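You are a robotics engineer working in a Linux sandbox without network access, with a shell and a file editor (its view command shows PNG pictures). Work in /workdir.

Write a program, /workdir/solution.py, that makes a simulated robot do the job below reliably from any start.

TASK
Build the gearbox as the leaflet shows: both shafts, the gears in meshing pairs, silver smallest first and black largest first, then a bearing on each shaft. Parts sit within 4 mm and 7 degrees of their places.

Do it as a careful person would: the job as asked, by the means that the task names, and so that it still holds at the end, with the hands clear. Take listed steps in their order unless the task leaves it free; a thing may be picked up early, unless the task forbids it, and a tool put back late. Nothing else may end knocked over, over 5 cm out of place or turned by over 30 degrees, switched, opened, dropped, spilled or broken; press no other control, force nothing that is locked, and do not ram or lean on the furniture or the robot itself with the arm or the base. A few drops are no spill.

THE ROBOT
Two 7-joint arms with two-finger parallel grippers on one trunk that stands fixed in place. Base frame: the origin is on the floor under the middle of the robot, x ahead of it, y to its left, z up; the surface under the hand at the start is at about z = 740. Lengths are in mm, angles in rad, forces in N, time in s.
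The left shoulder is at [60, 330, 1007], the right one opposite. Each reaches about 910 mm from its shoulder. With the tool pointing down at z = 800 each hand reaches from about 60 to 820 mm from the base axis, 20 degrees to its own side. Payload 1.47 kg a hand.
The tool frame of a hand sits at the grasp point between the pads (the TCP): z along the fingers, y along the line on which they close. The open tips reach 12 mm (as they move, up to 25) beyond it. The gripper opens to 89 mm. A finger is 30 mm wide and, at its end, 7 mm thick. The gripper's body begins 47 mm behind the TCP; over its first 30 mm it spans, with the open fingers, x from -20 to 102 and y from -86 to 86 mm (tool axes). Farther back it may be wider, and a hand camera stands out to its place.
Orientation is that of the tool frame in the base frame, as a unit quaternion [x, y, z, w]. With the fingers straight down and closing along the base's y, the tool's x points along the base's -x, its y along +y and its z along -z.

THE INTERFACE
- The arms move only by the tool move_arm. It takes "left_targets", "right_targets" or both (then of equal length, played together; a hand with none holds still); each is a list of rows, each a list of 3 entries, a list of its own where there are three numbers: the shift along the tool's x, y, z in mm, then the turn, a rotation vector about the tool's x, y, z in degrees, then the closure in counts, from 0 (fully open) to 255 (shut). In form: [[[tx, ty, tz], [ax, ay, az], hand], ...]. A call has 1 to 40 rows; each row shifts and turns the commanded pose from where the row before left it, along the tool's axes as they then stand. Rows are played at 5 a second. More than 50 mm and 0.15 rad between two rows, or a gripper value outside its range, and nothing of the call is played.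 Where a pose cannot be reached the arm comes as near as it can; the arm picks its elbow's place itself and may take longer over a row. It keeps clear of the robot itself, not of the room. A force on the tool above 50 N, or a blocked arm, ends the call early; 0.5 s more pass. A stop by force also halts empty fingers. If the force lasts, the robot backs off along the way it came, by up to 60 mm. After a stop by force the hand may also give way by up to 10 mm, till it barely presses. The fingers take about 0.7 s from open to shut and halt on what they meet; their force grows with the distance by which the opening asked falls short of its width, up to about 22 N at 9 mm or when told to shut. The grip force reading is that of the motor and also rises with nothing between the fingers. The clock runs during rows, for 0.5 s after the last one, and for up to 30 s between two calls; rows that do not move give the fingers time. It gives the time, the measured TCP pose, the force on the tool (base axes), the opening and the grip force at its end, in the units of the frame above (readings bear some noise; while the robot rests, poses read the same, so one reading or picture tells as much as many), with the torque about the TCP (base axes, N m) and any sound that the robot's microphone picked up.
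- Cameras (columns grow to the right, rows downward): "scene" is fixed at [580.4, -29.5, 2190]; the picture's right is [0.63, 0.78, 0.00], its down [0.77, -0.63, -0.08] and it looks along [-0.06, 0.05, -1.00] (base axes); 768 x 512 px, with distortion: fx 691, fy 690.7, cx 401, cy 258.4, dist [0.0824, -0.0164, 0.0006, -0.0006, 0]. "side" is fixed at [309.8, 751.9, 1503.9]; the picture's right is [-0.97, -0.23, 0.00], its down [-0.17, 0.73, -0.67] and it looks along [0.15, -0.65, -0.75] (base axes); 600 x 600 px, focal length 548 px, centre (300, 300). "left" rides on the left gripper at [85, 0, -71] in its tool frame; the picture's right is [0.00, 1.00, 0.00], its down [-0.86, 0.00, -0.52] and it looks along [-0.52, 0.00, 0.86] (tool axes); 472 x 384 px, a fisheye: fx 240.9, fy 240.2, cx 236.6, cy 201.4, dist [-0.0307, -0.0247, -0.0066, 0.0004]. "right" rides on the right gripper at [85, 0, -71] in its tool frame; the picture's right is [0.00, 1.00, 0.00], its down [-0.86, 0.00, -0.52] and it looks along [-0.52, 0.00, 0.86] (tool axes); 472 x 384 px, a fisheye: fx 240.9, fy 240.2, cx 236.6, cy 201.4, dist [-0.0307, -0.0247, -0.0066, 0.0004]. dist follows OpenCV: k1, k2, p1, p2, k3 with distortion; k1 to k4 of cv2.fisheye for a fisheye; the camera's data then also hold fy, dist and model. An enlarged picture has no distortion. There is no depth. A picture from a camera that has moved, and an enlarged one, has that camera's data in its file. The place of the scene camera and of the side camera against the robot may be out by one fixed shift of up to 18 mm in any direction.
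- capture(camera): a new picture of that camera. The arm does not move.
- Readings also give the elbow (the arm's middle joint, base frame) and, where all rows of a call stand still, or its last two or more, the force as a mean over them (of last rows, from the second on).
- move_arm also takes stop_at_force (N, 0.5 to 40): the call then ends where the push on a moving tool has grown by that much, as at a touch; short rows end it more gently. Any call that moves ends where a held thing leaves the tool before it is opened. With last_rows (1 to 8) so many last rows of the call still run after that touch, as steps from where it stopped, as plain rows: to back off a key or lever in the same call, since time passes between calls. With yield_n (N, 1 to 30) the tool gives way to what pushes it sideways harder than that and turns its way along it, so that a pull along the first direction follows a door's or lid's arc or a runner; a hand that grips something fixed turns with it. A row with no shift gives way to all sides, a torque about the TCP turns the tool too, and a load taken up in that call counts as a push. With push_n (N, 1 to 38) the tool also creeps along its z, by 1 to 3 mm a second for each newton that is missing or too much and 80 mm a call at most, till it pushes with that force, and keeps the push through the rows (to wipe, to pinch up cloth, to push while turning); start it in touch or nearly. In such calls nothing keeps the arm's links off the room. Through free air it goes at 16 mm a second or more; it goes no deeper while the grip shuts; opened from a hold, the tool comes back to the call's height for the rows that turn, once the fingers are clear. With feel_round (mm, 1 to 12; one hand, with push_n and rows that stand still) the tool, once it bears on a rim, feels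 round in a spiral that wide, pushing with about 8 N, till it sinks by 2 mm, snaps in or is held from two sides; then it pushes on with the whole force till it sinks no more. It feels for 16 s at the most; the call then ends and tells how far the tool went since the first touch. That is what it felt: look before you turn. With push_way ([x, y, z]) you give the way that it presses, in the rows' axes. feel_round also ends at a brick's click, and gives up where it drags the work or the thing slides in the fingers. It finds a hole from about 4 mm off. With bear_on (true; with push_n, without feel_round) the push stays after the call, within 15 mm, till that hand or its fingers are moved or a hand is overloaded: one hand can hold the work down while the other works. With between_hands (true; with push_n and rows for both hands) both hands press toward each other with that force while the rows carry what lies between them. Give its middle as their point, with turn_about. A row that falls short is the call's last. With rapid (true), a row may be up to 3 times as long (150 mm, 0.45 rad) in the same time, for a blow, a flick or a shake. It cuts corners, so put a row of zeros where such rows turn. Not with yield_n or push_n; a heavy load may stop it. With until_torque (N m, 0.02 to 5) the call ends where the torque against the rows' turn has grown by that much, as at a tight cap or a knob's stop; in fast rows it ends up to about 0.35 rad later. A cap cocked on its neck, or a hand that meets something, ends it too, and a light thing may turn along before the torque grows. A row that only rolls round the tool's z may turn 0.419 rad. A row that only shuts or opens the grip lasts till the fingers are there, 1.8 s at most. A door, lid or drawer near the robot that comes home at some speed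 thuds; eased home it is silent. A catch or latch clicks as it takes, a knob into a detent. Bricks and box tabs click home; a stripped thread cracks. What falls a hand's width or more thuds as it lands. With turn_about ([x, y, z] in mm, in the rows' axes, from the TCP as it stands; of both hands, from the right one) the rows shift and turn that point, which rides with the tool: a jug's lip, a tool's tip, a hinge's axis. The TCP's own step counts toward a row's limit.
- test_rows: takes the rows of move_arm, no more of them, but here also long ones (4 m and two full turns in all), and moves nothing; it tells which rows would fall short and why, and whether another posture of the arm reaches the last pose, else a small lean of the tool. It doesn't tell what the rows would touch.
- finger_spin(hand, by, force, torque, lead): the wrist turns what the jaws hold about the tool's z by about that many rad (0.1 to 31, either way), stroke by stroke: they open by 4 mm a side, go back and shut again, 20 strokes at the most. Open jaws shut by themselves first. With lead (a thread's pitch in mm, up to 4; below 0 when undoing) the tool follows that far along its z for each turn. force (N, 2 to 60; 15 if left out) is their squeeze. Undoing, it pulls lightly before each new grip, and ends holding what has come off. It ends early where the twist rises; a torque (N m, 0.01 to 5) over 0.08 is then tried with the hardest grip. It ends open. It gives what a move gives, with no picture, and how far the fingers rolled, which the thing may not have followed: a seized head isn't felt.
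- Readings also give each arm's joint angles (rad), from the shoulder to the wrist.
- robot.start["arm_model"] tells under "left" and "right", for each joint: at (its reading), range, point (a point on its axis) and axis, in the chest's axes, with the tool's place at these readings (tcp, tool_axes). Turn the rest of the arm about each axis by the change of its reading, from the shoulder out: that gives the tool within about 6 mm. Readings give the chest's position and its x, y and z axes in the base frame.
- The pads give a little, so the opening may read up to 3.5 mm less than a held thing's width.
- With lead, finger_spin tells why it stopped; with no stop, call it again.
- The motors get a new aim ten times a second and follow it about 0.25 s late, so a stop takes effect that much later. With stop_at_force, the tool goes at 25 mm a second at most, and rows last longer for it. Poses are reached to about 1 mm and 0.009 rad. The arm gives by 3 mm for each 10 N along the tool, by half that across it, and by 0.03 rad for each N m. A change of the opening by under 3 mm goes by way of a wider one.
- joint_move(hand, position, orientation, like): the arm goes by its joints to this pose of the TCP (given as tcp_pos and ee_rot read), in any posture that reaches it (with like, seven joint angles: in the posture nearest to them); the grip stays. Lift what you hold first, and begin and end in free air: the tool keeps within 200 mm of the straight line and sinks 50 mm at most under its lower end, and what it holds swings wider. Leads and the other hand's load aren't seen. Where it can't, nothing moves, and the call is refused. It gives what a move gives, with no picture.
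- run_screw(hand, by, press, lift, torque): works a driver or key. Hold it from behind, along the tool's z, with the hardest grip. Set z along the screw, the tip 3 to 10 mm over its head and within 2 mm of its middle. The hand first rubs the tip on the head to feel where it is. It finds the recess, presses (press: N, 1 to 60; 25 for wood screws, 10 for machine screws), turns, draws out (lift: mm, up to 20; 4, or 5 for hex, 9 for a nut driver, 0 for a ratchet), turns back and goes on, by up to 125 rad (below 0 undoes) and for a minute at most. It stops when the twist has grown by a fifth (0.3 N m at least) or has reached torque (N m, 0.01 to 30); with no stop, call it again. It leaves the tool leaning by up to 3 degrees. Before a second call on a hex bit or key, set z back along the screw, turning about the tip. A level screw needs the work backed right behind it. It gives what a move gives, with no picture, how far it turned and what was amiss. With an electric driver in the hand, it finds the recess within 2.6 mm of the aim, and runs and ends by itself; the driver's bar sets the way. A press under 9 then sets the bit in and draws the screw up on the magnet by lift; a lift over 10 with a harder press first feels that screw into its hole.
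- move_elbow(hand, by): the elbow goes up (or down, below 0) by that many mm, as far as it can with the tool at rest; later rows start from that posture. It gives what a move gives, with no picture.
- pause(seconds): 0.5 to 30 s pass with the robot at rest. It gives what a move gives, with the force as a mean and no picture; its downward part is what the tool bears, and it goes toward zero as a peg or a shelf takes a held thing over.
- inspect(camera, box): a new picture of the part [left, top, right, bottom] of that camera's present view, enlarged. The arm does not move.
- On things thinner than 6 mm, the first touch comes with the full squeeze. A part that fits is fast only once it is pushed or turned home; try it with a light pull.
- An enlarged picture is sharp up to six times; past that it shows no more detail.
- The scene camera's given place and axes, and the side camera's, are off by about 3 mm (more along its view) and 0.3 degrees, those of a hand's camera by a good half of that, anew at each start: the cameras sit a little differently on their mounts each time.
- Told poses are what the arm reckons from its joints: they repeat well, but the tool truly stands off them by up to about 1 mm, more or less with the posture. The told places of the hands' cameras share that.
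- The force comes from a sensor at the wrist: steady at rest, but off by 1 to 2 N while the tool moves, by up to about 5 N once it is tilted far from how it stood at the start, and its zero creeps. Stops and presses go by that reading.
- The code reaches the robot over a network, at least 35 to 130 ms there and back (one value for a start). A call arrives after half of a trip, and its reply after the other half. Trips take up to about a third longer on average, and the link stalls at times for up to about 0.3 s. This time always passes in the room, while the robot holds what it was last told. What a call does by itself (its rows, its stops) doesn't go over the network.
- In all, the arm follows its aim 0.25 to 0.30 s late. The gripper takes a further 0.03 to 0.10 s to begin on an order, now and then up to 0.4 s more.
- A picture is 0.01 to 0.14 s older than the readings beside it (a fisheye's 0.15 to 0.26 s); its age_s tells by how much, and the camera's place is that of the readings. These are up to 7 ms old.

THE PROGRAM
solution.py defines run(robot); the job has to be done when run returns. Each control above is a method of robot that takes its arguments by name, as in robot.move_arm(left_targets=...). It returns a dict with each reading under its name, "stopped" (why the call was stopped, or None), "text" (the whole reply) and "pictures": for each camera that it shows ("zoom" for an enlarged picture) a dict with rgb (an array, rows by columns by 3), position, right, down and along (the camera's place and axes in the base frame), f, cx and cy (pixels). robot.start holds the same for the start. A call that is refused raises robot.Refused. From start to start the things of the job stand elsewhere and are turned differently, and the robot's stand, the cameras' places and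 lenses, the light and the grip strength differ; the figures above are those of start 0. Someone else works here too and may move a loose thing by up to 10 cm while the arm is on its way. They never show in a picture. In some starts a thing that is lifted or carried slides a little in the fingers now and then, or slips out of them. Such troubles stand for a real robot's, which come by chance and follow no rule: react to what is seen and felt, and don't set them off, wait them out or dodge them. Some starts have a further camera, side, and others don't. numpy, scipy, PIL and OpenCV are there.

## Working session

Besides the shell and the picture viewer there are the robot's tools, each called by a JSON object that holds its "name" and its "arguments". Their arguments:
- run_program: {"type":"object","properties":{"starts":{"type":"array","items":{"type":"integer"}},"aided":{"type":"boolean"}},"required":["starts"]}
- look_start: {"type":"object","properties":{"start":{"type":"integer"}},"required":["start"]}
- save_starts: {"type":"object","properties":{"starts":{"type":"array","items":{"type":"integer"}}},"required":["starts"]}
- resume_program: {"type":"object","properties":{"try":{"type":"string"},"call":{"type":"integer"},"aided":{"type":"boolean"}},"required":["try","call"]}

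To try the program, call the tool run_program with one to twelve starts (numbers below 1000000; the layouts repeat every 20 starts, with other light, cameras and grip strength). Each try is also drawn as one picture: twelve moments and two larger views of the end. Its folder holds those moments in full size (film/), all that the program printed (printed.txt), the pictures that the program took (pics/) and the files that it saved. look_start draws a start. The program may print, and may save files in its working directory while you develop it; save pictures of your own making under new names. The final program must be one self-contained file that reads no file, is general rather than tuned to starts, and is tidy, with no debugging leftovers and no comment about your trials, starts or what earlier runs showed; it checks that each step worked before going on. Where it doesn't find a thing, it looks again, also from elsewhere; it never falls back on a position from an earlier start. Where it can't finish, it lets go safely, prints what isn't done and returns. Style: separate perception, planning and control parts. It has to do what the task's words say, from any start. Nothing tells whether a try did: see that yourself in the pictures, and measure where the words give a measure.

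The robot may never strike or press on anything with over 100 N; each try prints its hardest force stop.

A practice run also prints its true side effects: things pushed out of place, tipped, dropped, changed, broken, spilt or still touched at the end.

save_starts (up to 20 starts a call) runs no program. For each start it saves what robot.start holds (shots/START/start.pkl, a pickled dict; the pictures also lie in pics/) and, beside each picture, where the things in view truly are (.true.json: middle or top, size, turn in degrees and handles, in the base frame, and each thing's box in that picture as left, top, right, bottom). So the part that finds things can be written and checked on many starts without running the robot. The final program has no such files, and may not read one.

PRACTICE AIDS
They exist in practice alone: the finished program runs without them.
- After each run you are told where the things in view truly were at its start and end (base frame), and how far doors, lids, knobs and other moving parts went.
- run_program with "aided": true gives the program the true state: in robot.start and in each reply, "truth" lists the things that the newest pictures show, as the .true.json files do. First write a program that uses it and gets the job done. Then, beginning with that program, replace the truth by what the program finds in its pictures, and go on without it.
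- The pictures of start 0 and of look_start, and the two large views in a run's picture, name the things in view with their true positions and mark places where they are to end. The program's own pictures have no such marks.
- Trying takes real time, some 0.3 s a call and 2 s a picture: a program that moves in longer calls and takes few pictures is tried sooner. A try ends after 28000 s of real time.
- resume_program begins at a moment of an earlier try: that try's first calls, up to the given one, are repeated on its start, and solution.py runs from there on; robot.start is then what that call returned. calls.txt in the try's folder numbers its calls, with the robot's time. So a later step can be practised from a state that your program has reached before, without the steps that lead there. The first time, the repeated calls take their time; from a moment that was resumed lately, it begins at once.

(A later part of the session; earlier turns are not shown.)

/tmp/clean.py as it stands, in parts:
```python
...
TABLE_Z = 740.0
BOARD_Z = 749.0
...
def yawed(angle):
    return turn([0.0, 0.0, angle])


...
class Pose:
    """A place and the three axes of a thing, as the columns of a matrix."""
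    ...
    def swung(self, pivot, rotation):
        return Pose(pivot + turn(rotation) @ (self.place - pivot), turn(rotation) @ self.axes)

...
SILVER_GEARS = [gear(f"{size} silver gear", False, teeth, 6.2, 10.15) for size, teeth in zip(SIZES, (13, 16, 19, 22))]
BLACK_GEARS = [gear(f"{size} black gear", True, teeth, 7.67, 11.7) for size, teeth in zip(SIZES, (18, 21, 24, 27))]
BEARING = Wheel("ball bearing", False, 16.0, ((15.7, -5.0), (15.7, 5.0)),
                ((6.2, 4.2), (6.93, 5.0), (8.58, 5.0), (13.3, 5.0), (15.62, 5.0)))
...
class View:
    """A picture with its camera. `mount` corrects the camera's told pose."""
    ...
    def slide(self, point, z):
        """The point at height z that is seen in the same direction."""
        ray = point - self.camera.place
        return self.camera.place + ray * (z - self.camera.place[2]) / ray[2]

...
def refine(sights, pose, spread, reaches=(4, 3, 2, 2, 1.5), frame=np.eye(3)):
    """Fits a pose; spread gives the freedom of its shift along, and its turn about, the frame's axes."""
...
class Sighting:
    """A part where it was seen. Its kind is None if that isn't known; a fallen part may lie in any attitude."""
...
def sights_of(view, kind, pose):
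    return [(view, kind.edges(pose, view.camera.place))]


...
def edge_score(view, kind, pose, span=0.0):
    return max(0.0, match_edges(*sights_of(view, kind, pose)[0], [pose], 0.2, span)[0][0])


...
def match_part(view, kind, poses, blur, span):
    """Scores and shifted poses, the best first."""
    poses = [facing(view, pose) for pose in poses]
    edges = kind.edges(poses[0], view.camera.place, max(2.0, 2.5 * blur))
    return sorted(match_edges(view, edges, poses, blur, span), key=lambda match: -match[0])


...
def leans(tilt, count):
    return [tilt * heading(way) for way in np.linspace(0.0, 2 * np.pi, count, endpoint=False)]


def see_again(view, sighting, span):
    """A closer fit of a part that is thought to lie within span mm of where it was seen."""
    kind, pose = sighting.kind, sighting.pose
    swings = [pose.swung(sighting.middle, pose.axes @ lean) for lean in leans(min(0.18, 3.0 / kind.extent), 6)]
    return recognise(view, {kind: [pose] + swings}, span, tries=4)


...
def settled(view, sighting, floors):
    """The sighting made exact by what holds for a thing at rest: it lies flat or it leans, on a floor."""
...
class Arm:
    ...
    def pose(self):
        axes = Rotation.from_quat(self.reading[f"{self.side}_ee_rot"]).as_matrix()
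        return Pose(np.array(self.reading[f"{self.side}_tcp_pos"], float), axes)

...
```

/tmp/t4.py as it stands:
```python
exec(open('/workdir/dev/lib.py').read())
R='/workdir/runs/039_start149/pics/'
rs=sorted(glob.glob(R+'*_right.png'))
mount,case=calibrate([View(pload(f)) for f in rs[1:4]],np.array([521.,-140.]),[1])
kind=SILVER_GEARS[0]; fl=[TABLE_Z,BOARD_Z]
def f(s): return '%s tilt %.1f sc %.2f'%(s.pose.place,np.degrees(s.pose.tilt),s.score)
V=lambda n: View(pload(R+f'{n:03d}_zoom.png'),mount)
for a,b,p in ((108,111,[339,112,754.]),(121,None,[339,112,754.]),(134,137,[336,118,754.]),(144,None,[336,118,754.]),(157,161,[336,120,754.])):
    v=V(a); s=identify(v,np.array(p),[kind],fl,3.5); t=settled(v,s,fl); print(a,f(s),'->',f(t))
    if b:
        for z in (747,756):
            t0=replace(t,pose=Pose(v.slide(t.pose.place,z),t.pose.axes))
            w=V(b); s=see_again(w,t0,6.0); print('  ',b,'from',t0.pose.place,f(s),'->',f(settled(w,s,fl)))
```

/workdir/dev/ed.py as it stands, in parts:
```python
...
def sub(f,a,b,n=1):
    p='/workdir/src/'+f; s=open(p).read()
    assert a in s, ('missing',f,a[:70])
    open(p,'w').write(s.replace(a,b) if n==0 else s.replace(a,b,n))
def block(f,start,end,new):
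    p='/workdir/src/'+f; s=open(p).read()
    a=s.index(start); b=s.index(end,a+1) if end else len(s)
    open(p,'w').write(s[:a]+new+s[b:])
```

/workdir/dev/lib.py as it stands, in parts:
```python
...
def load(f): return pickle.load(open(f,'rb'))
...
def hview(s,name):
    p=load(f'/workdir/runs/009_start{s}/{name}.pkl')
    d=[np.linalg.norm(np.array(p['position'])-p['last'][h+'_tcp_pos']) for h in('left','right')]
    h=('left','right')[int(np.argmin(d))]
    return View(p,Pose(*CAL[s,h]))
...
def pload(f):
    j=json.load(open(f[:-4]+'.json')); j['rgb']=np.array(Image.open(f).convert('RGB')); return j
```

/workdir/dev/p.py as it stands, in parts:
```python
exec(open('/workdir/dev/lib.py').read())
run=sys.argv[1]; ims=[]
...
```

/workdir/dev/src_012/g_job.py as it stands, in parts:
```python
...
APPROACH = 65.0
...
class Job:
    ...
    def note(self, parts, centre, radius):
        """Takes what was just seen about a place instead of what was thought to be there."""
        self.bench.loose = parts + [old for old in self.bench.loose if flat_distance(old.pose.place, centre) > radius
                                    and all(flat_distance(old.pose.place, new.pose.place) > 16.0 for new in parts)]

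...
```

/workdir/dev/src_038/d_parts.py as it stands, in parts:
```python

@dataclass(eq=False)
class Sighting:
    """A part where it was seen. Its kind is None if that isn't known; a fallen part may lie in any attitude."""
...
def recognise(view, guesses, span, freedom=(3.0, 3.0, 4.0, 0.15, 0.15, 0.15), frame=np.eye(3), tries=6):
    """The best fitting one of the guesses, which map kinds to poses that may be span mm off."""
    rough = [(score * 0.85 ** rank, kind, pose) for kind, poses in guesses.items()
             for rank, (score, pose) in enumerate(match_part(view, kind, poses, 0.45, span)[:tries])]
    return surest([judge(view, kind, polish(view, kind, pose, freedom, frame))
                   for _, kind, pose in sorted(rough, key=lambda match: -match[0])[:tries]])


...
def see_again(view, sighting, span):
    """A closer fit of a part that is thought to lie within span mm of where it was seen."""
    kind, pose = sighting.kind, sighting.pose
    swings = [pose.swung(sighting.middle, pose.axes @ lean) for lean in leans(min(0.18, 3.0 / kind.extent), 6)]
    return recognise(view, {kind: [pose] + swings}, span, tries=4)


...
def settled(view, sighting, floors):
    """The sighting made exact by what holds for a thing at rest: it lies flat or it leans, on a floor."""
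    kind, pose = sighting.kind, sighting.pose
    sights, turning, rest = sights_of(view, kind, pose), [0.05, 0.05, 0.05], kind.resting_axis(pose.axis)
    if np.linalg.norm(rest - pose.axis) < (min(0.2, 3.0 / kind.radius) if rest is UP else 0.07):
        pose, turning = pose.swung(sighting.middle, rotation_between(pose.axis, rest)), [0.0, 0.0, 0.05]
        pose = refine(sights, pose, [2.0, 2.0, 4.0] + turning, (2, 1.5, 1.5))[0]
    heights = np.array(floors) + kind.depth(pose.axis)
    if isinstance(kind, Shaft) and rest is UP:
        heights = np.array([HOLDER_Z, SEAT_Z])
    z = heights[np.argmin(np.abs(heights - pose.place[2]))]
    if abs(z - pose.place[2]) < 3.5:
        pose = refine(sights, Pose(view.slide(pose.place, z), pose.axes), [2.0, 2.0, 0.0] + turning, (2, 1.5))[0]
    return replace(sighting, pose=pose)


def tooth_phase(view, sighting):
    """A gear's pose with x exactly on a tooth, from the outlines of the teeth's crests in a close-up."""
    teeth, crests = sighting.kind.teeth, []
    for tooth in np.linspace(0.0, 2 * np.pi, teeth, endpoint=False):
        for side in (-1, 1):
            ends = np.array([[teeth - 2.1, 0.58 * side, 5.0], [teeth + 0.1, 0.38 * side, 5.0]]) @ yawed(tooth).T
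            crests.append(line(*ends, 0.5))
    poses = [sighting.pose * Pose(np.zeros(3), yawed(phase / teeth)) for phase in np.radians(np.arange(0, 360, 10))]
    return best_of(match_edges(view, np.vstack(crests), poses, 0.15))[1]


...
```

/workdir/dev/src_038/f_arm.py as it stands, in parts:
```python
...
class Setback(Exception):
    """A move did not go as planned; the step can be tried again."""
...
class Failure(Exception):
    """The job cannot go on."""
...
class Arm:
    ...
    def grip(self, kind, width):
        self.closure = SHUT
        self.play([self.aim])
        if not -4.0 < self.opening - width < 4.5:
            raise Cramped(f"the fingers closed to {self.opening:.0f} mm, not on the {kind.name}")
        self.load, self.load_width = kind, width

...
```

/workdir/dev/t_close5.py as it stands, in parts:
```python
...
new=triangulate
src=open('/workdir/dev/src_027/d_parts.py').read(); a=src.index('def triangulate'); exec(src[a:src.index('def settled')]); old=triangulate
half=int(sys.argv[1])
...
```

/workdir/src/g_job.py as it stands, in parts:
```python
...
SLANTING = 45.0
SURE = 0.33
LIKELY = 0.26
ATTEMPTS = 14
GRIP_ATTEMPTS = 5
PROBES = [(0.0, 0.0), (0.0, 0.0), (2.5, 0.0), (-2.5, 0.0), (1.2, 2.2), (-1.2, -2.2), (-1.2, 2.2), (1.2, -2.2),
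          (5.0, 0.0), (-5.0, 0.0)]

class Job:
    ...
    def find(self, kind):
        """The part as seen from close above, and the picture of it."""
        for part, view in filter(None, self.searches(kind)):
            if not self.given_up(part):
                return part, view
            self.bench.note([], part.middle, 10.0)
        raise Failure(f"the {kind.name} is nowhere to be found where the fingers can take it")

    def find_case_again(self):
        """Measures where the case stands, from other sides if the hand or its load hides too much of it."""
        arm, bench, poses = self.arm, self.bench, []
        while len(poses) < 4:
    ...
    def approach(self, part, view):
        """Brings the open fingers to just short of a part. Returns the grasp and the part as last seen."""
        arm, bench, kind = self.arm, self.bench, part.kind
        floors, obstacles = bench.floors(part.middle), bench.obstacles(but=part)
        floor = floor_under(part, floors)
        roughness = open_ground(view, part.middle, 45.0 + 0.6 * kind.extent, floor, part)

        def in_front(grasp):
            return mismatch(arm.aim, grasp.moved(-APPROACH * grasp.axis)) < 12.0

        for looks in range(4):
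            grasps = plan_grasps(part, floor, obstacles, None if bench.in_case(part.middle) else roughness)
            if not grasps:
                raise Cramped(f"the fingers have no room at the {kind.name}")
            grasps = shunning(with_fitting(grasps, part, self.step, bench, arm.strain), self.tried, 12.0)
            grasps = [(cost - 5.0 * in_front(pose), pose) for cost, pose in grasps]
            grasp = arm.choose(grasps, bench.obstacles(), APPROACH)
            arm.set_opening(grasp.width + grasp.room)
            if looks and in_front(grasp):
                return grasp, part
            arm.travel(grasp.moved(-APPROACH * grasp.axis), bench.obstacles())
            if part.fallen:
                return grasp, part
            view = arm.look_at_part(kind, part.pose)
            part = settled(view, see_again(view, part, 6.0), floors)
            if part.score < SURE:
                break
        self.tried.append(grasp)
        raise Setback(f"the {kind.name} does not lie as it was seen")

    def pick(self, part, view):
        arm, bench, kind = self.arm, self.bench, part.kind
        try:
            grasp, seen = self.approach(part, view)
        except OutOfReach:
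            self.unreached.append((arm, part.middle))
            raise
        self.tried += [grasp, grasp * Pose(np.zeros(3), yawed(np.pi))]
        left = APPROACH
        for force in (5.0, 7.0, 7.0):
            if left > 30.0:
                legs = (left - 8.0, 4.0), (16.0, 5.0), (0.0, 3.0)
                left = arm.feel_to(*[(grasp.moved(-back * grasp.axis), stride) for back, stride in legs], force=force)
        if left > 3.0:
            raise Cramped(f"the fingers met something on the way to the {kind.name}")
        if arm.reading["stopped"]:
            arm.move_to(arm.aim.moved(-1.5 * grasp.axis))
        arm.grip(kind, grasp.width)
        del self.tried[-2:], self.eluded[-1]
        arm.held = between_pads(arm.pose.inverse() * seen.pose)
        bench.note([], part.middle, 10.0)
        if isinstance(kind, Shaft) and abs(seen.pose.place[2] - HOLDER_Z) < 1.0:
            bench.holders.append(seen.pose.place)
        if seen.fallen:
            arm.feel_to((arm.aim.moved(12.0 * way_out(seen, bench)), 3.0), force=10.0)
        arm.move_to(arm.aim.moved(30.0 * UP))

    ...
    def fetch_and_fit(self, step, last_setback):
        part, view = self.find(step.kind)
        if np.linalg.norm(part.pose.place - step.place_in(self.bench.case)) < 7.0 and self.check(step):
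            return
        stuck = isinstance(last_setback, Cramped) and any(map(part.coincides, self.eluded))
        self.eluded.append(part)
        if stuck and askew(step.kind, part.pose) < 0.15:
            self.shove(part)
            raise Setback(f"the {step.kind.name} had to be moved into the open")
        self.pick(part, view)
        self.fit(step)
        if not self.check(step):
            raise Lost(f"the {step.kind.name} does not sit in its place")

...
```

```bash
cd /workdir && cat > /tmp/t6.py <<'E'
exec(open('/workdir/dev/lib.py').read())
from multiprocessing import Pool
KINDS={k.name:k for k in (*SILVER_GEARS,*BLACK_GEARS,BEARING)}
fl=[TABLE_Z,BOARD_Z]
def one(a):
    f,m,name,c,prev=a; k=KINDS[name]; c=np.array(c,float); v=View(pload(f),Pose(*m))
    s0=settled(v,see_again(v,Sighting(k,Pose(c),1),6.0),fl)
    if s0.score<SURE: return None
    wrong=c[2]+(9 if c[2]<750 else -9)
    s=see_again(v,Sighting(k,Pose(v.slide(s0.pose.place,wrong)),1),6.0); t=settled(v,s,fl)
    sc=[]
    for z in (c[2],wrong):
        p=Pose(v.slide(t.pose.place,z),yawed(t.pose.yaw)); p,share=refine(sights_of(v,k,p),p,[2,2,0,0,0,0.05],(2,1.5))
        sc+= [share,edge_score(v,k,p)]
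    return (os.path.relpath(f,'/workdir/runs'),name,s0.pose.place[2]-c[2],t.pose.place[2]-c[2],*sc)
L=load('/tmp/appr.pkl')
with Pool(2) as p: R=[r for r in p.map(one,L) if r]
pickle.dump(R,open('/tmp/r6.pkl','wb'))
A=np.array([r[2:] for r in R]); print(len(R),'right prior wrong:',(abs(A[:,0])>1).sum(),'wrong prior wrong:',(abs(A[:,1])>1).sum())
for n in KINDS:
    B=np.array([r[2:] for r in R if r[1]==n]); print(n,len(B),(abs(B[:,1])>1).sum(),'share margin min %.2f med %.2f'%((B[:,2]-B[:,4]).min(),np.median(B[:,2]-B[:,4])),'edge margin min %.2f med %.2f'%((B[:,3]-B[:,5]).min(),np.median(B[:,3]-B[:,5])))
for r in R:
    if abs(r[2])>1 or abs(r[3])>1 or r[5]<r[7] or r[4]<r[6]: print(r[0],r[1],np.array(r[2:]))
E
time python3 /tmp/t6.py | cut -c1-150 | head -70
```

```text
282 right prior wrong: 0 wrong prior wrong: 32
smallest silver gear 28 7 share margin min -0.04 med 0.62 edge margin min 0.02 med 0.41
small silver gear 26 0 share margin min 0.35 med 0.59 edge margin min 0.27 med 0.52
large silver gear 25 1 share margin min 0.04 med 0.63 edge margin min 0.11 med 0.58
largest silver gear 30 0 share margin min 0.37 med 0.55 edge margin min 0.23 med 0.31
smallest black gear 31 2 share margin min -0.03 med 0.63 edge margin min -0.16 med 0.58
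small black gear 30 2 share margin min -0.12 med 0.70 edge margin min -0.29 med 0.67
large black gear 30 7 share margin min -0.17 med 0.62 edge margin min -0.33 med 0.63
largest black gear 30 13 share margin min -0.08 med 0.62 edge margin min -0.08 med 0.30
ball bearing 52 0 share margin min 0.31 med 0.65 edge margin min 0.46 med 0.52
035_start112/pics/112_zoom.png smallest silver gear [ 0.   -4.3   0.64  0.81  0.22  0.5 ]
035_start112/pics/144_zoom.png largest black gear [ 0.   -7.69  0.13  0.25  0.14  0.3 ]
035_start113/pics/144_zoom.png largest black gear [0.   9.   0.16 0.27 0.11 0.15]
035_start114/pics/205_zoom.png large black gear [0.   5.08 0.2  0.41 0.13 0.11]
035_start114/pics/289_zoom.png small black gear [0.   9.   0.12 0.3  0.18 0.36]
035_start115/pics/145_zoom.png largest black gear [0.   9.   0.14 0.32 0.18 0.23]
035_start116/pics/143_zoom.png largest black gear [0.   4.9  0.19 0.37 0.12 0.13]
035_start116/pics/202_zoom.png large black gear [0.   9.   0.13 0.26 0.21 0.23]
035_start116/pics/320_zoom.png smallest black gear [ 0.   -9.    0.1   0.25  0.13  0.39]
036_start118/pics/315_zoom.png smallest black gear [ 0.   -5.3   0.13  0.21  0.17  0.38]
036_start119/pics/143_zoom.png largest black gear [0.   4.92 0.19 0.36 0.14 0.12]
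036_start119/pics/204_zoom.png large black gear [ 0.   -5.31  0.19  0.54  0.25  0.51]
036_start121/pics/117_zoom.png smallest silver gear [0.   9.   0.24 0.5  0.25 0.47]
036_start122/pics/240_zoom.png large silver gear [ 0.   -5.47  0.18  0.49  0.14  0.39]
036_start129/pics/111_zoom.png smallest silver gear [0.   9.   0.16 0.5  0.19 0.43]
036_start129/pics/139_zoom.png largest black gear [0.   9.   0.21 0.27 0.17 0.13]
037_start124/pics/109_zoom.png smallest silver gear [0.   3.79 0.31 0.82 0.2  0.44]
037_start124/pics/137_zoom.png largest black gear [0.   9.   0.22 0.25 0.23 0.18]
037_start125/pics/146_zoom.png largest black gear [ 0.   -9.    0.22  0.63  0.26  0.48]
037_start126/pics/293_zoom.png small black gear [ 0.   -4.13  0.09  0.26  0.21  0.56]
037_start127/pics/115_zoom.png smallest silver gear [0.   9.   0.16 0.51 0.2  0.32]
037_start128/pics/297_zoom.png large black gear [ 0.   -9.    0.16  0.31  0.22  0.48]
037_start131/pics/145_zoom.png largest black gear [ 0.   -7.67  0.13  0.18  0.11  0.25]
037_start131/pics/199_zoom.png large black gear [0.   4.43 0.2  0.39 0.13 0.08]
038_start133/pics/170_zoom.png largest black gear [0.   9.   0.11 0.28 0.18 0.24]
038_start133/pics/234_zoom.png large black gear [ 0.   -4.05  0.08  0.27  0.26  0.61]
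038_start135/pics/114_zoom.png smallest silver gear [0.   3.68 0.45 0.81 0.17 0.43]
038_start136/pics/201_zoom.png large black gear [0.   9.   0.15 0.27 0.18 0.2 ]
039_start139/pics/116_zoom.png smallest silver gear [ 0.   -4.09  0.77  0.74  0.19  0.42]
039_start139/pics/148_zoom.png largest black gear [0.   4.31 0.24 0.39 0.18 0.13]
039_start140/pics/166_zoom.png largest black gear [ 0.   -3.74  0.18  0.41  0.26  0.49]
039_start141/pics/143_zoom.png largest black gear [ 0.   -9.    0.23  0.49  0.28  0.44]
real	0m49.860s
user	1m35.122s
sys	0m3.440s
```

```bash
cd /workdir && cp solution.py dev/solution_038.py && python3 - <<'E'
import sys; sys.path.insert(0,'dev')
from ed import *
sub('d_parts.py','''within span mm of where it was seen."""''','''within span mm of where it was seen, or a floor off."""''')
sub('d_parts.py','''    return recognise(view, {kind: [pose] + swings}, span, tries=4)''','''    heights = pose.place[2] + (BOARD_Z - TABLE_Z) * np.array([-1.0, 1.0] * isinstance(kind, Wheel))
    steps = [Pose(view.slide(pose.place, z), pose.axes) for z in heights]
    return recognise(view, {kind: [pose] + swings + steps}, span, tries=4)''')
block('d_parts.py','    z = heights[np.argmin(np.abs(heights - pose.place[2]))]','    return replace(sighting, pose=pose)','''    for gap, z in sorted(zip(np.abs(heights - pose.place[2]), heights)):
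        if gap < 6.0:
            rested = refine(sights, Pose(view.slide(pose.place, z), pose.axes), [2.0, 2.0, 0.0] + turning, (2, 1.5))[0]
            if gap < 3.5 or edge_score(view, kind, rested) > 0.9 * edge_score(view, kind, pose):
                return replace(sighting, pose=rested)
''')
E
python3 /tmp/t4.py; time python3 /tmp/t6.py | cut -c1-150 | head -40
```

```text
108 [338.99 111.53 746.83] tilt 0.6 sc 0.79 -> [338.98 111.51 747.  ] tilt 0.0 sc 0.79
   111 from [338.98 111.51 747.  ] [339.36 111.36 747.54] tilt 0.8 sc 0.72 -> [339.   111.37 747.  ] tilt 0.0 sc 0.72
   111 from [339.9  108.24 756.  ] [338.91 111.37 746.8 ] tilt 0.2 sc 0.74 -> [338.99 111.37 747.  ] tilt 0.0 sc 0.74
121 [340.21 113.63 747.62] tilt 2.0 sc 0.79 -> [339.78 113.59 747.  ] tilt 0.0 sc 0.79
134 [336.74 117.07 749.2 ] tilt 6.4 sc 0.76 -> [336.23 117.03 747.  ] tilt 0.0 sc 0.76
   137 from [336.23 117.03 747.  ] [335.9  117.43 746.93] tilt 0.8 sc 0.79 -> [335.89 117.47 747.  ] tilt 0.0 sc 0.79
   137 from [339.37 117.04 756.  ] [335.99 117.36 747.11] tilt 0.9 sc 0.79 -> [335.89 117.47 747.  ] tilt 0.0 sc 0.79
144 [335.95 117.3  746.55] tilt 0.4 sc 0.81 -> [336.06 117.23 747.  ] tilt 0.0 sc 0.81
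157 [336.06 118.79 747.6 ] tilt 2.0 sc 0.82 -> [335.78 119.11 747.  ] tilt 0.0 sc 0.82
   161 from [335.78 119.11 747.  ] [336.37 119.29 747.4 ] tilt 0.9 sc 0.79 -> [336.17 119.04 747.  ] tilt 0.0 sc 0.79
   161 from [338.51 117.45 756.  ] [335.99 118.82 746.52] tilt 0.1 sc 0.78 -> [336.17 119.04 747.  ] tilt 0.0 sc 0.78
282 right prior wrong: 2 wrong prior wrong: 1
smallest silver gear 28 0 share margin min 0.42 med 0.63 edge margin min 0.33 med 0.56
small silver gear 26 0 share margin min 0.35 med 0.61 edge margin min 0.27 med 0.52
large silver gear 25 0 share margin min 0.48 med 0.63 edge margin min 0.21 med 0.58
largest silver gear 30 0 share margin min 0.33 med 0.56 edge margin min 0.22 med 0.31
smallest black gear 31 0 share margin min 0.45 med 0.64 edge margin min 0.38 med 0.57
small black gear 30 0 share margin min 0.20 med 0.71 edge margin min 0.26 med 0.67
large black gear 30 1 share margin min -0.10 med 0.65 edge margin min -0.26 med 0.71
largest black gear 30 0 share margin min 0.34 med 0.68 edge margin min 0.28 med 0.65
ball bearing 52 0 share margin min 0.32 med 0.65 edge margin min 0.46 med 0.52
038_start134/pics/210_zoom.png large black gear [-7.15  0.    0.83  0.78  0.08  0.01]
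038_start134/pics/272_zoom.png small black gear [-5.36  0.    0.81  0.77  0.11  0.15]
038_start137/pics/208_zoom.png large black gear [ 0.   -9.    0.17  0.34  0.27  0.6 ]
real	0m53.299s
user	1m41.757s
sys	0m3.747s
```

```bash
cd /workdir && cat > /tmp/t7.py <<'E'
exec(open('/workdir/dev/lib.py').read())
KINDS={k.name:k for k in (*SILVER_GEARS,*BLACK_GEARS,BEARING)}
for f,m,name,c,prev in load('/tmp/appr.pkl'):
    if any(x in f for x in ('134/pics/210','134/pics/272','137/pics/208')):
        k=KINDS[name]; c=np.array(c,float); v=View(pload(f),Pose(*m)); print(f,c)
        for dz in (-9,0,9):
            p=Pose(v.slide(c,c[2]+dz)); sw=[p.swung(p.place,l) for l in leans(min(0.18,3/k.extent),6)]
            r=match_part(v,k,[p],0.45,6.0)[0]
            s=recognise(v,{k:[p]},6.0,tries=1); t=recognise(v,{k:[p]+sw},6.0,tries=4)
            print('  ',dz,'rough %.2f'%r[0],s.pose.place-c,'%.1f %.2f'%(np.degrees(s.pose.tilt),s.score),'|',t.pose.place-c,'%.1f %.2f'%(np.degrees(t.pose.tilt),t.score))
E
python3 /tmp/t7.py
```

```text
/workdir/runs/038_start134/pics/210_zoom.png [ 357. -235.  747.]
   -9 rough 0.75 [-0.27 -1.95 -7.21] 2.2 0.34 | [ 0.54 -1.64 -4.05] 3.2 0.35
   0 rough 0.74 [1.24 0.76 0.11] 0.2 0.35 | [1.24 0.76 0.11] 0.2 0.35
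   9 rough 0.42 [2.94 5.67 7.62] 4.8 0.13 | [1.27 0.82 0.22] 0.2 0.35
/workdir/runs/038_start134/pics/272_zoom.png [ 439. -229.  747.]
   -9 rough 0.75 [ 0.42  2.51 -4.8 ] 3.8 0.43 | [ 0.42  2.51 -4.8 ] 3.8 0.43
   0 rough 0.73 [0.35 0.96 0.06] 0.2 0.41 | [0.35 0.96 0.06] 0.2 0.41
   9 rough 0.47 [ 0.32 -3.28  7.56] 4.7 0.21 | [ 1.32 -1.51  4.26] 2.3 0.32
/workdir/runs/038_start137/pics/208_zoom.png [ 443. -234.  756.]
   -9 rough 0.80 [-1.61  0.53 -5.16] 2.1 0.47 | [-1.61  0.53 -5.16] 2.1 0.47
   0 rough 0.75 [-0.36 -0.95  0.56] 0.2 0.63 | [-0.36 -0.95  0.56] 0.2 0.65
   9 rough 0.51 [ 2.9  -7.31  7.86] 2.5 0.11 | [-0.32 -1.01  0.67] 0.2 0.66
```

```bash
cd /workdir && python3 - <<'E'
import sys; sys.path.insert(0,'dev')
from ed import *
sub('d_parts.py','''within span mm of where it was seen, or a floor off."""''','''within span mm of where it was seen."""''')
sub('d_parts.py','''    heights = pose.place[2] + (BOARD_Z - TABLE_Z) * np.array([-1.0, 1.0] * isinstance(kind, Wheel))
    steps = [Pose(view.slide(pose.place, z), pose.axes) for z in heights]
    return recognise(view, {kind: [pose] + swings + steps}, span, tries=4)''','''    return recognise(view, {kind: [pose] + swings}, span, tries=4)''')
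sub('d_parts.py','''def tooth_phase(view, sighting):''','''def see_at_rest(view, sighting, span, floors):
    """A part seen again and settled. One picture tells heights poorly, so a flat wheel is also tried a floor off."""
    kind, pose, guesses = sighting.kind, sighting.pose, [sighting]
    if isinstance(kind, Wheel) and pose.tilt < 0.05:
        guesses += [replace(sighting, pose=Pose(view.slide(pose.place, z), pose.axes))
                    for z in np.add(floors, kind.top) if 3.5 < abs(z - pose.place[2]) < 12.0]
    parts = [settled(view, see_again(view, guess, span), floors) for guess in guesses]
    return max(parts, key=lambda part: (part.score >= SURE, edge_score(view, kind, part.pose)))


def tooth_phase(view, sighting):''')
sub('g_job.py','''SURE = 0.33
LIKELY = 0.26
''','')
sub('d_parts.py','''@dataclass(eq=False)
class Sighting:''','''SURE = 0.33
LIKELY = 0.26


@dataclass(eq=False)
class Sighting:''')
sub('g_job.py','part = settled(view, see_again(view, part, 6.0), floors)','part = see_at_rest(view, part, 6.0, floors)')
# retry rules
sub('f_arm.py','''        if not -4.0 < self.opening - width < 4.5:''','''        if self.opening < 3.0:
            raise Setback(f"the fingers closed on nothing instead of the {kind.name}")
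        if not -4.0 < self.opening - width < 4.5:''')
sub('g_job.py','''        stuck = isinstance(last_setback, Cramped) and any(map(part.coincides, self.eluded))
        self.eluded.append(part)
        if stuck''','''        stuck = isinstance(last_setback, Cramped) and any(map(part.coincides, self.eluded))
        if stuck''')
sub('g_job.py','''into the open")
        self.pick(part, view)''','''into the open")
        self.eluded.append(part)
        self.pick(part, view)''')
sub('g_job.py','''        self.tried += [grasp, grasp * Pose(np.zeros(3), yawed(np.pi))]
        left = APPROACH
''','''        earlier, left = self.tried, APPROACH
        self.tried = earlier + [grasp, grasp * Pose(np.zeros(3), yawed(np.pi))]
''')
sub('g_job.py','''        arm.grip(kind, grasp.width)
        del self.tried[-2:], self.eluded[-1]
''','''        if not seen.fallen:
            self.tried = earlier + [grasp]
        arm.grip(kind, grasp.width)
        self.tried, self.eluded = earlier, self.eluded[:-1]
''')
sub('g_job.py','''            self.bench.note([], part.middle, 10.0)
        raise Failure(f"the {kind.name} is nowhere to be found where the fingers can take it")''','''            self.bench.note([], part.middle, 10.0)
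        for part in filter(self.given_up, self.eluded[::-1]):
            self.bench.note([part], part.middle, 10.0)
            self.tried, self.eluded = [], []
            raise Setback(f"there is no other {kind.name} than the one that eluded the fingers")
        raise Failure(f"the {kind.name} is nowhere to be found")''')
sub('g_job.py','ATTEMPTS = 14','ATTEMPTS = 18')
E
sed -i 's/s0=settled(v,see_again(v,Sighting(k,Pose(c),1),6.0),fl)/s0=see_at_rest(v,Sighting(k,Pose(c),1),6.0,fl)/; s/s=see_again(v,Sighting(k,Pose(v.slide(s0.pose.place,wrong)),1),6.0); t=settled(v,s,fl)/t=see_at_rest(v,Sighting(k,Pose(v.slide(s0.pose.place,wrong)),1),6.0,fl)/' /tmp/t6.py
sed -i 's/s=see_again(w,t0,6.0)/s=see_at_rest(w,t0,6.0,fl)/' /tmp/t4.py
python3 /tmp/t4.py | head -4; time python3 /tmp/t6.py | cut -c1-150 | head -30
```

```text
108 [338.99 111.53 746.83] tilt 0.6 sc 0.79 -> [338.98 111.51 747.  ] tilt 0.0 sc 0.79
   111 from [338.98 111.51 747.  ] [338.99 111.37 747.  ] tilt 0.0 sc 0.73 -> [338.99 111.37 747.  ] tilt 0.0 sc 0.73
   111 from [339.9  108.24 756.  ] [338.99 111.37 747.  ] tilt 0.0 sc 0.74 -> [338.99 111.37 747.  ] tilt 0.0 sc 0.74
121 [340.21 113.63 747.62] tilt 2.0 sc 0.79 -> [339.78 113.59 747.  ] tilt 0.0 sc 0.79
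282 right prior wrong: 0 wrong prior wrong: 0
smallest silver gear 28 0 share margin min 0.42 med 0.64 edge margin min 0.34 med 0.56
small silver gear 26 0 share margin min 0.37 med 0.59 edge margin min 0.27 med 0.54
large silver gear 25 0 share margin min 0.48 med 0.63 edge margin min 0.21 med 0.58
largest silver gear 30 0 share margin min 0.35 med 0.55 edge margin min 0.23 med 0.31
smallest black gear 31 0 share margin min 0.47 med 0.64 edge margin min 0.38 med 0.58
small black gear 30 0 share margin min 0.19 med 0.71 edge margin min 0.26 med 0.67
large black gear 30 0 share margin min 0.31 med 0.64 edge margin min 0.22 med 0.71
largest black gear 30 0 share margin min 0.34 med 0.68 edge margin min 0.29 med 0.65
ball bearing 52 0 share margin min 0.32 med 0.65 edge margin min 0.46 med 0.52
real	1m17.399s
user	2m30.593s
sys	0m3.069s
```

```bash
cd /workdir && python3 - <<'E'
import sys; sys.path.insert(0,'dev')
from ed import *
block('g_job.py','        for part in filter(self.given_up, self.eluded[::-1]):','    def find_case_again','''        forsaken = list(filter(self.given_up, self.eluded))
        if not forsaken:
            raise Failure(f"the {kind.name} is nowhere to be found")
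        self.bench.note(forsaken[-1:], forsaken[-1].middle, 10.0)
        self.tried, self.eluded = [], []
        raise Setback(f"there is no other {kind.name} than the one that eluded the fingers")

''')
E
awk 'length>120{print FILENAME": "FNR}' src/*.py; dev/build.sh clean; python3 /tmp/unused.py; cp -r src dev/src_040; diff dev/solution_038.py solution.py
```

```text
2194 solution.py
[]
resting_axis {'axis'}
shows_to {'pose', 'eye'}
face_toward {'way'}
state {'view'}
[]
undefined set()
595a596,599
> SURE = 0.33
> LIKELY = 0.26
> 
> 
830,832c834,838
<     z = heights[np.argmin(np.abs(heights - pose.place[2]))]
<     if abs(z - pose.place[2]) < 3.5:
<         pose = refine(sights, Pose(view.slide(pose.place, z), pose.axes), [2.0, 2.0, 0.0] + turning, (2, 1.5))[0]
---
>     for gap, z in sorted(zip(np.abs(heights - pose.place[2]), heights)):
>         if gap < 6.0:
>             rested = refine(sights, Pose(view.slide(pose.place, z), pose.axes), [2.0, 2.0, 0.0] + turning, (2, 1.5))[0]
>             if gap < 3.5 or edge_score(view, kind, rested) > 0.9 * edge_score(view, kind, pose):
>                 return replace(sighting, pose=rested)
835a842,851
> def see_at_rest(view, sighting, span, floors):
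>     """A part seen again and settled. One picture tells heights poorly, so a flat wheel is also tried a floor off."""
>     kind, pose, guesses = sighting.kind, sighting.pose, [sighting]
>     if isinstance(kind, Wheel) and pose.tilt < 0.05:
>         guesses += [replace(sighting, pose=Pose(view.slide(pose.place, z), pose.axes))
>                     for z in np.add(floors, kind.top) if 3.5 < abs(z - pose.place[2]) < 12.0]
>     parts = [settled(view, see_again(view, guess, span), floors) for guess in guesses]
>     return max(parts, key=lambda part: (part.score >= SURE, edge_score(view, kind, part.pose)))
> 
> 
1610a1627,1628
>         if self.opening < 3.0:
>             raise Setback(f"the fingers closed on nothing instead of the {kind.name}")
1716,1718c1734
< SURE = 0.33
< LIKELY = 0.26
< ATTEMPTS = 14
---
> ATTEMPTS = 18
1932c1948,1953
<         raise Failure(f"the {kind.name} is nowhere to be found where the fingers can take it")
---
>         forsaken = list(filter(self.given_up, self.eluded))
>         if not forsaken:
>             raise Failure(f"the {kind.name} is nowhere to be found")
>         self.bench.note(forsaken[-1:], forsaken[-1].middle, 10.0)
>         self.tried, self.eluded = [], []
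>         raise Setback(f"there is no other {kind.name} than the one that eluded the fingers")
1973c1994
<             part = settled(view, see_again(view, part, 6.0), floors)
---
>             part = see_at_rest(view, part, 6.0, floors)
1986,1987c2007,2008
<         self.tried += [grasp, grasp * Pose(np.zeros(3), yawed(np.pi))]
<         left = APPROACH
---
>         earlier, left = self.tried, APPROACH
>         self.tried = earlier + [grasp, grasp * Pose(np.zeros(3), yawed(np.pi))]
1995a2017,2018
>         if not seen.fallen:
>             self.tried = earlier + [grasp]
1997c2020
<         del self.tried[-2:], self.eluded[-1]
---
>         self.tried, self.eluded = earlier, self.eluded[:-1]
2135d2157
<         self.eluded.append(part)
2138a2161
>         self.eluded.append(part)
```

{"name": "run_program", "arguments": {"starts": [149,142,143,144,145,146]}}

```text
start 149: the program ran to its end; ended at 522 s after 351 calls; force stops 0; side effects: none; picture: runs/040_start149/film.png
truly, at the start (base frame, mm): crankcase half middle [521.0, -140.0, 768.0], turned -89.0 degrees; main shaft middle [578.0, 137.0, 805.0], turned -90.0 degrees; smallest silver gear middle [339.0, 112.0, 747.0], turned 176.0 degrees; small silver gear middle [453.0, 249.0, 747.0], turned 141.0 degrees; large silver gear middle [363.0, 49.0, 756.0], turned -67.0 degrees; largest silver gear middle [492.0, 53.0, 756.0], turned -21.0 degrees; ball bearing middle [574.0, 283.0, 745.0], turned -123.0 degrees; lay shaft middle [578.0, -457.0, 800.0], turned -90.0 degrees; largest black gear middle [381.0, -165.0, 747.0], turned 30.0 degrees; large black gear middle [394.0, -267.0, 747.0], turned -83.0 degrees; small black gear middle [517.0, -581.0, 747.0], turned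 -111.0 degrees; smallest black gear middle [369.0, -348.0, 756.0], turned -31.0 degrees; ball bearing middle [647.0, -228.0, 745.0], turned -40.0 degrees; main shaft board middle [490.0, 95.0, 755.0], turned -90.0 degrees; lay shaft board middle [490.0, -415.0, 755.0], turned -90.0 degrees; fallen leaf middle [355.0, 342.0, 742.0], turned -125.0 degrees
truly, at the end (base frame, mm): crankcase half middle [521.0, -140.0, 768.0], turned -89.0 degrees; main shaft middle [522.0, -162.0, 810.0], turned -22.0 degrees; smallest silver gear middle [521.0, -162.0, 786.0], turned -99.0 degrees; small silver gear middle [521.0, -162.0, 800.0], turned 138.0 degrees; large silver gear middle [522.0, -162.0, 814.0], turned 100.0 degrees; largest silver gear middle [522.0, -162.0, 828.0], turned 131.0 degrees; ball bearing middle [522.0, -202.0, 840.0], turned -125.0 degrees; lay shaft middle [522.0, -202.0, 805.0], turned -92.0 degrees; largest black gear middle [523.0, -202.0, 786.0], turned -70.0 degrees; large black gear middle [522.0, -202.0, 800.0], turned -37.0 degrees; small black gear middle [522.0, -202.0, 814.0], turned 66.0 degrees; smallest black gear middle [523.0, -202.0, 828.0], turned 153.0 degrees; ball bearing middle [522.0, -162.0, 840.0], turned -172.0 degrees; fallen leaf middle [420.0, 430.0, 742.0], turned 153.0 degrees; fallen leaf middle [355.0, 342.0, 742.0], turned -125.0 degrees
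The gearbox is built.

start 142: the program ran to its end; ended at 599 s after 374 calls; force stops 0; side effects: none; picture: runs/040_start142/film.png
truly, at the start (base frame, mm): crankcase half middle [391.0, -1.0, 768.0], turned 99.0 degrees; main shaft middle [528.0, 287.0, 805.0], turned -90.0 degrees; smallest silver gear middle [310.0, 339.0, 751.0], turned 148.0 degrees; small silver gear middle [415.0, 176.0, 756.0], turned 86.0 degrees; large silver gear middle [311.0, 236.0, 756.0], turned -161.0 degrees; largest silver gear middle [486.0, 391.0, 747.0], turned 30.0 degrees; ball bearing middle [625.0, 370.0, 745.0], turned 130.0 degrees; lay shaft middle [540.0, -292.0, 800.0], turned -89.0 degrees; largest black gear middle [370.0, -427.0, 747.0], turned -155.0 degrees; large black gear middle [475.0, -286.0, 756.0], turned 117.0 degrees; small black gear middle [476.0, -395.0, 747.0], turned -103.0 degrees; smallest black gear middle [312.0, -238.0, 752.0], turned 22.0 degrees; ball bearing middle [529.0, 35.0, 745.0], turned 61.0 degrees; lay shaft board middle [452.0, -251.0, 755.0], turned -89.0 degrees; main shaft board middle [440.0, 245.0, 755.0], turned -90.0 degrees; pebble middle [562.0, 397.0, 742.0], turned -40.0 degrees
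truly, at the end (base frame, mm): crankcase half middle [391.0, -1.0, 768.0], turned 99.0 degrees; main shaft middle [388.0, 21.0, 810.0], turned 91.0 degrees; smallest silver gear middle [388.0, 21.0, 786.0], turned 139.0 degrees; small silver gear middle [388.0, 21.0, 800.0], turned -80.0 degrees; large silver gear middle [388.0, 21.0, 814.0], turned 148.0 degrees; largest silver gear middle [388.0, 21.0, 828.0], turned 27.0 degrees; ball bearing middle [382.0, 61.0, 840.0], turned 113.0 degrees; lay shaft middle [382.0, 61.0, 805.0], turned 91.0 degrees; largest black gear middle [382.0, 61.0, 786.0], turned -149.0 degrees; large black gear middle [381.0, 61.0, 800.0], turned -150.0 degrees; small black gear middle [382.0, 60.0, 814.0], turned -83.0 degrees; smallest black gear middle [382.0, 61.0, 828.0], turned -64.0 degrees; ball bearing middle [388.0, 21.0, 840.0], turned 103.0 degrees; fallen leaf middle [305.0, 492.0, 742.0], turned -125.0 degrees; fallen leaf middle [370.0, 580.0, 742.0], turned 153.0 degrees
truly, parts that move: choke knob slides from 0 (shut) to 13 (open) mm: 0 at the start, 0 to 0 on the way, 0 at the end
The gearbox is built.

start 143: the program ran to its end; ended at 574 s after 376 calls; force stops 0; side effects: none; picture: runs/040_start143/film.png
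truly, at the start (base frame, mm): crankcase half middle [413.0, 58.0, 768.0], turned -93.0 degrees; main shaft middle [478.0, 337.0, 805.0], turned -90.0 degrees; smallest silver gear middle [318.0, 395.0, 747.0], turned 143.0 degrees; small silver gear middle [277.0, 163.0, 747.0], turned -13.0 degrees; large silver gear middle [294.0, 17.0, 747.0], turned -98.0 degrees; largest silver gear middle [324.0, 316.0, 756.0], turned -174.0 degrees; ball bearing middle [538.0, -21.0, 745.0], turned -24.0 degrees; lay shaft middle [474.0, -229.0, 800.0], turned -87.0 degrees; largest black gear middle [336.0, -225.0, 756.0], turned 146.0 degrees; large black gear middle [441.0, -368.0, 747.0], turned 107.0 degrees; small black gear middle [284.0, -98.0, 752.0], turned 13.0 degrees; smallest black gear middle [326.0, -331.0, 747.0], turned -172.0 degrees; ball bearing middle [616.0, -339.0, 745.0], turned 55.0 degrees; gearbox leaflet middle [688.0, 191.0, 873.0], turned -94.0 degrees; main shaft board middle [390.0, 295.0, 755.0], turned -90.0 degrees; lay shaft board middle [384.0, -191.0, 755.0], turned -87.0 degrees
truly, at the end (base frame, mm): crankcase half middle [413.0, 58.0, 768.0], turned -93.0 degrees; main shaft middle [412.0, 37.0, 810.0], turned -29.0 degrees; smallest silver gear middle [412.0, 37.0, 786.0], turned 143.0 degrees; small silver gear middle [412.0, 37.0, 800.0], turned -26.0 degrees; large silver gear middle [412.0, 37.0, 814.0], turned -168.0 degrees; largest silver gear middle [412.0, 37.0, 828.0], turned -174.0 degrees; ball bearing middle [412.0, 37.0, 840.0], turned -91.0 degrees; lay shaft middle [410.0, -3.0, 805.0], turned 179.0 degrees; largest black gear middle [410.0, -3.0, 786.0], turned 140.0 degrees; large black gear middle [410.0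, -3.0, 800.0], turned 126.0 degrees; small black gear middle [410.0, -3.0, 814.0], turned 95.0 degrees; smallest black gear middle [410.0, -4.0, 828.0], turned -163.0 degrees; ball bearing middle [410.0, -3.0, 840.0], turned -129.0 degrees; fallen leaf middle [255.0, 542.0, 742.0], turned -125.0 degrees; fallen leaf middle [320.0, 630.0, 742.0], turned 153.0 degrees
truly, parts that move: choke knob slides from 0 (shut) to 13 (open) mm: 0 at the start, 0 to 0 on the way, 0 at the end; idle screw turns from 0 (shut) to 540 (open) degrees: 180 at the start, 180 to 180 on the way, 180 at the end; throttle lever turns from 0 (shut) to 75 (open) degrees: -0 at the start, -0 to -0 on the way, -0 at the end
small black gear on the lay seat: the fingers closed on nothing instead of the small black gear
The gearbox is built.

start 144: the program ran to its end; ended at 519 s after 343 calls; force stops 0; side effects: none; picture: runs/040_start144/film.png
truly, at the start (base frame, mm): crankcase half middle [463.0, -21.0, 768.0], turned -89.0 degrees; main shaft middle [528.0, 311.0, 805.0], turned -77.0 degrees; smallest silver gear middle [325.0, -14.0, 747.0], turned -132.0 degrees; small silver gear middle [469.0, 233.0, 756.0], turned -165.0 degrees; large silver gear middle [340.0, 73.0, 747.0], turned -26.0 degrees; largest silver gear middle [341.0, 303.0, 756.0], turned -21.0 degrees; ball bearing middle [597.0, -61.0, 745.0], turned -59.0 degrees; lay shaft middle [528.0, -307.0, 800.0], turned -90.0 degrees; largest black gear middle [320.0, -92.0, 747.0], turned -157.0 degrees; large black gear middle [301.0, -211.0, 753.0], turned 31.0 degrees; small black gear middle [427.0, -203.0, 756.0], turned 46.0 degrees; smallest black gear middle [336.0, -325.0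, 756.0], turned -74.0 degrees; ball bearing middle [681.0, -133.0, 745.0], turned -165.0 degrees; lay shaft board middle [440.0, -265.0, 755.0], turned -90.0 degrees; main shaft board middle [452.0, 250.0, 755.0], turned -77.0 degrees; gearbox leaflet middle [753.0, 136.0, 873.0], turned -94.0 degrees
truly, at the end (base frame, mm): crankcase half middle [463.0, -21.0, 768.0], turned -89.0 degrees; main shaft middle [463.0, -42.0, 810.0], turned -84.0 degrees; smallest silver gear middle [464.0, -42.0, 786.0], turned 53.0 degrees; small silver gear middle [463.0, -42.0, 800.0], turned 158.0 degrees; large silver gear middle [463.0, -42.0, 814.0], turned 63.0 degrees; largest silver gear middle [463.0, -42.0, 828.0], turned 65.0 degrees; ball bearing middle [464.0, -82.0, 840.0], turned 42.0 degrees; lay shaft middle [464.0, -83.0, 805.0], turned -95.0 degrees; largest black gear middle [464.0, -82.0, 786.0], turned -38.0 degrees; large black gear middle [464.0, -83.0, 800.0], turned -65.0 degrees; small black gear middle [464.0, -83.0, 814.0], turned -122.0 degrees; smallest black gear middle [464.0, -82.0, 828.0], turned -26.0 degrees; ball bearing middle [464.0, -42.0, 840.0], turned 13.0 degrees; fallen leaf middle [305.0, 492.0, 742.0], turned -125.0 degrees; fallen leaf middle [370.0, 580.0, 742.0], turned 153.0 degrees
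The gearbox is built.

start 145: the program ran to its end; ended at 547 s after 373 calls; force stops 0; side effects: none; picture: runs/040_start145/film.png
truly, at the start (base frame, mm): crankcase half middle [410.0, -10.0, 768.0], turned -90.0 degrees; main shaft middle [478.0, 287.0, 805.0], turned -90.0 degrees; smallest silver gear middle [391.0, 273.0, 756.0], turned -151.0 degrees; small silver gear middle [378.0, 379.0, 747.0], turned -67.0 degrees; large silver gear middle [250.0, 98.0, 747.0], turned 3.0 degrees; largest silver gear middle [282.0, 344.0, 751.0], turned 81.0 degrees; ball bearing middle [554.0, 109.0, 745.0], turned 15.0 degrees; lay shaft middle [472.0, -297.0, 800.0], turned -91.0 degrees; largest black gear middle [400.0, -301.0, 756.0], turned -101.0 degrees; large black gear middle [291.0, -43.0, 747.0], turned 33.0 degrees; small black gear middle [412.0, -410.0, 747.0], turned -61.0 degrees; smallest black gear middle [233.0, -303.0, 747.0], turned -65.0 degrees; ball bearing middle [581.0, -178.0, 745.0], turned 166.0 degrees; lay shaft board middle [385.0, -254.0, 755.0], turned -91.0 degrees; main shaft board middle [390.0, 245.0, 755.0], turned -90.0 degrees; pebble middle [512.0, 397.0, 742.0], turned -40.0 degrees
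truly, at the end (base frame, mm): crankcase half middle [410.0, -10.0, 768.0], turned -90.0 degrees; main shaft middle [410.0, -32.0, 810.0], turned -100.0 degrees; smallest silver gear middle [410.0, -32.0, 786.0], turned -40.0 degrees; small silver gear middle [410.0, -32.0, 800.0], turned -88.0 degrees; large silver gear middle [410.0, -32.0, 814.0], turned 173.0 degrees; largest silver gear middle [410.0, -32.0, 828.0], turned 73.0 degrees; ball bearing middle [410.0, -32.0, 840.0], turned -35.0 degrees; lay shaft middle [410.0, -72.0, 805.0], turned -90.0 degrees; largest black gear middle [410.0, -72.0, 786.0], turned -60.0 degrees; large black gear middle [410.0, -72.0, 800.0], turned 111.0 degrees; small black gear middle [410.0, -72.0, 814.0], turned -37.0 degrees; smallest black gear middle [410.0, -72.0, 828.0], turned -140.0 degrees; ball bearing middle [410.0, -72.0, 840.0], turned 164.0 degrees; fallen leaf middle [320.0, 580.0, 742.0], turned 153.0 degrees; fallen leaf middle [255.0, 492.0, 742.0], turned -125.0 degrees
truly, parts that move: choke knob slides from 0 (shut) to 13 (open) mm: 0 at the start, 0 to 0 on the way, 0 at the end
smallest silver gear on the main seat: the fingers closed on nothing instead of the smallest silver gear
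The gearbox is built.

start 146: the program ran to its end; ended at 655 s after 409 calls; force stops 0; side effects: none; picture: runs/040_start146/film.png
truly, at the start (base frame, mm): crankcase half middle [425.0, -50.0, 768.0], turned -94.0 degrees; main shaft middle [478.0, 237.0, 805.0], turned -90.0 degrees; smallest silver gear middle [261.0, -34.0, 747.0], turned -175.0 degrees; small silver gear middle [438.0, 334.0, 747.0], turned -88.0 degrees; large silver gear middle [280.0, 99.0, 752.0], turned -131.0 degrees; largest silver gear middle [286.0, 323.0, 747.0], turned 177.0 degrees; ball bearing middle [533.0, 137.0, 750.0], turned 98.0 degrees; lay shaft middle [472.0, -364.0, 800.0], turned -93.0 degrees; largest black gear middle [396.0, -416.0, 751.0], turned 50.0 degrees; large black gear middle [271.0, -134.0, 747.0], turned -53.0 degrees; small black gear middle [309.0, -236.0, 756.0], turned -135.0 degrees; smallest black gear middle [280.0, -426.0, 747.0], turned 138.0 degrees; ball bearing middle [489.0, -241.0, 754.0], turned -26.0 degrees; lay shaft board middle [387.0, -317.0, 755.0], turned -93.0 degrees; main shaft board middle [390.0, 195.0, 755.0], turned -90.0 degrees; oily cotton waste middle [667.0, -334.0, 756.0]
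truly, at the end (base frame, mm): crankcase half middle [425.0, -50.0, 768.0], turned -94.0 degrees; main shaft middle [423.0, -71.0, 810.0], turned -26.0 degrees; smallest silver gear middle [423.0, -71.0, 786.0], turned -6.0 degrees; small silver gear middle [423.0, -71.0, 800.0], turned -92.0 degrees; large silver gear middle [423.0, -71.0, 814.0], turned 29.0 degrees; largest silver gear middle [423.0, -71.0, 828.0], turned 158.0 degrees; ball bearing middle [421.0, -112.0, 840.0], turned 176.0 degrees; lay shaft middle [421.0, -112.0, 805.0], turned -101.0 degrees; largest black gear middle [421.0, -112.0, 786.0], turned -122.0 degrees; large black gear middle [421.0, -112.0, 800.0], turned -27.0 degrees; small black gear middle [421.0, -112.0, 814.0], turned -66.0 degrees; smallest black gear middle [421.0, -111.0, 828.0], turned 149.0 degrees; ball bearing middle [423.0, -71.0, 840.0], turned 68.0 degrees; fallen leaf middle [320.0, 530.0, 742.0], turned 153.0 degrees; fallen leaf middle [255.0, 442.0, 742.0], turned -125.0 degrees
truly, parts that move: idle screw turns from 0 (shut) to 540 (open) degrees: 180 at the start, 180 to 180 on the way, 180 at the end; choke knob slides from 0 (shut) to 13 (open) mm: 0 at the start, 0 to 0 on the way, 0 at the end
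The gearbox is built.
```

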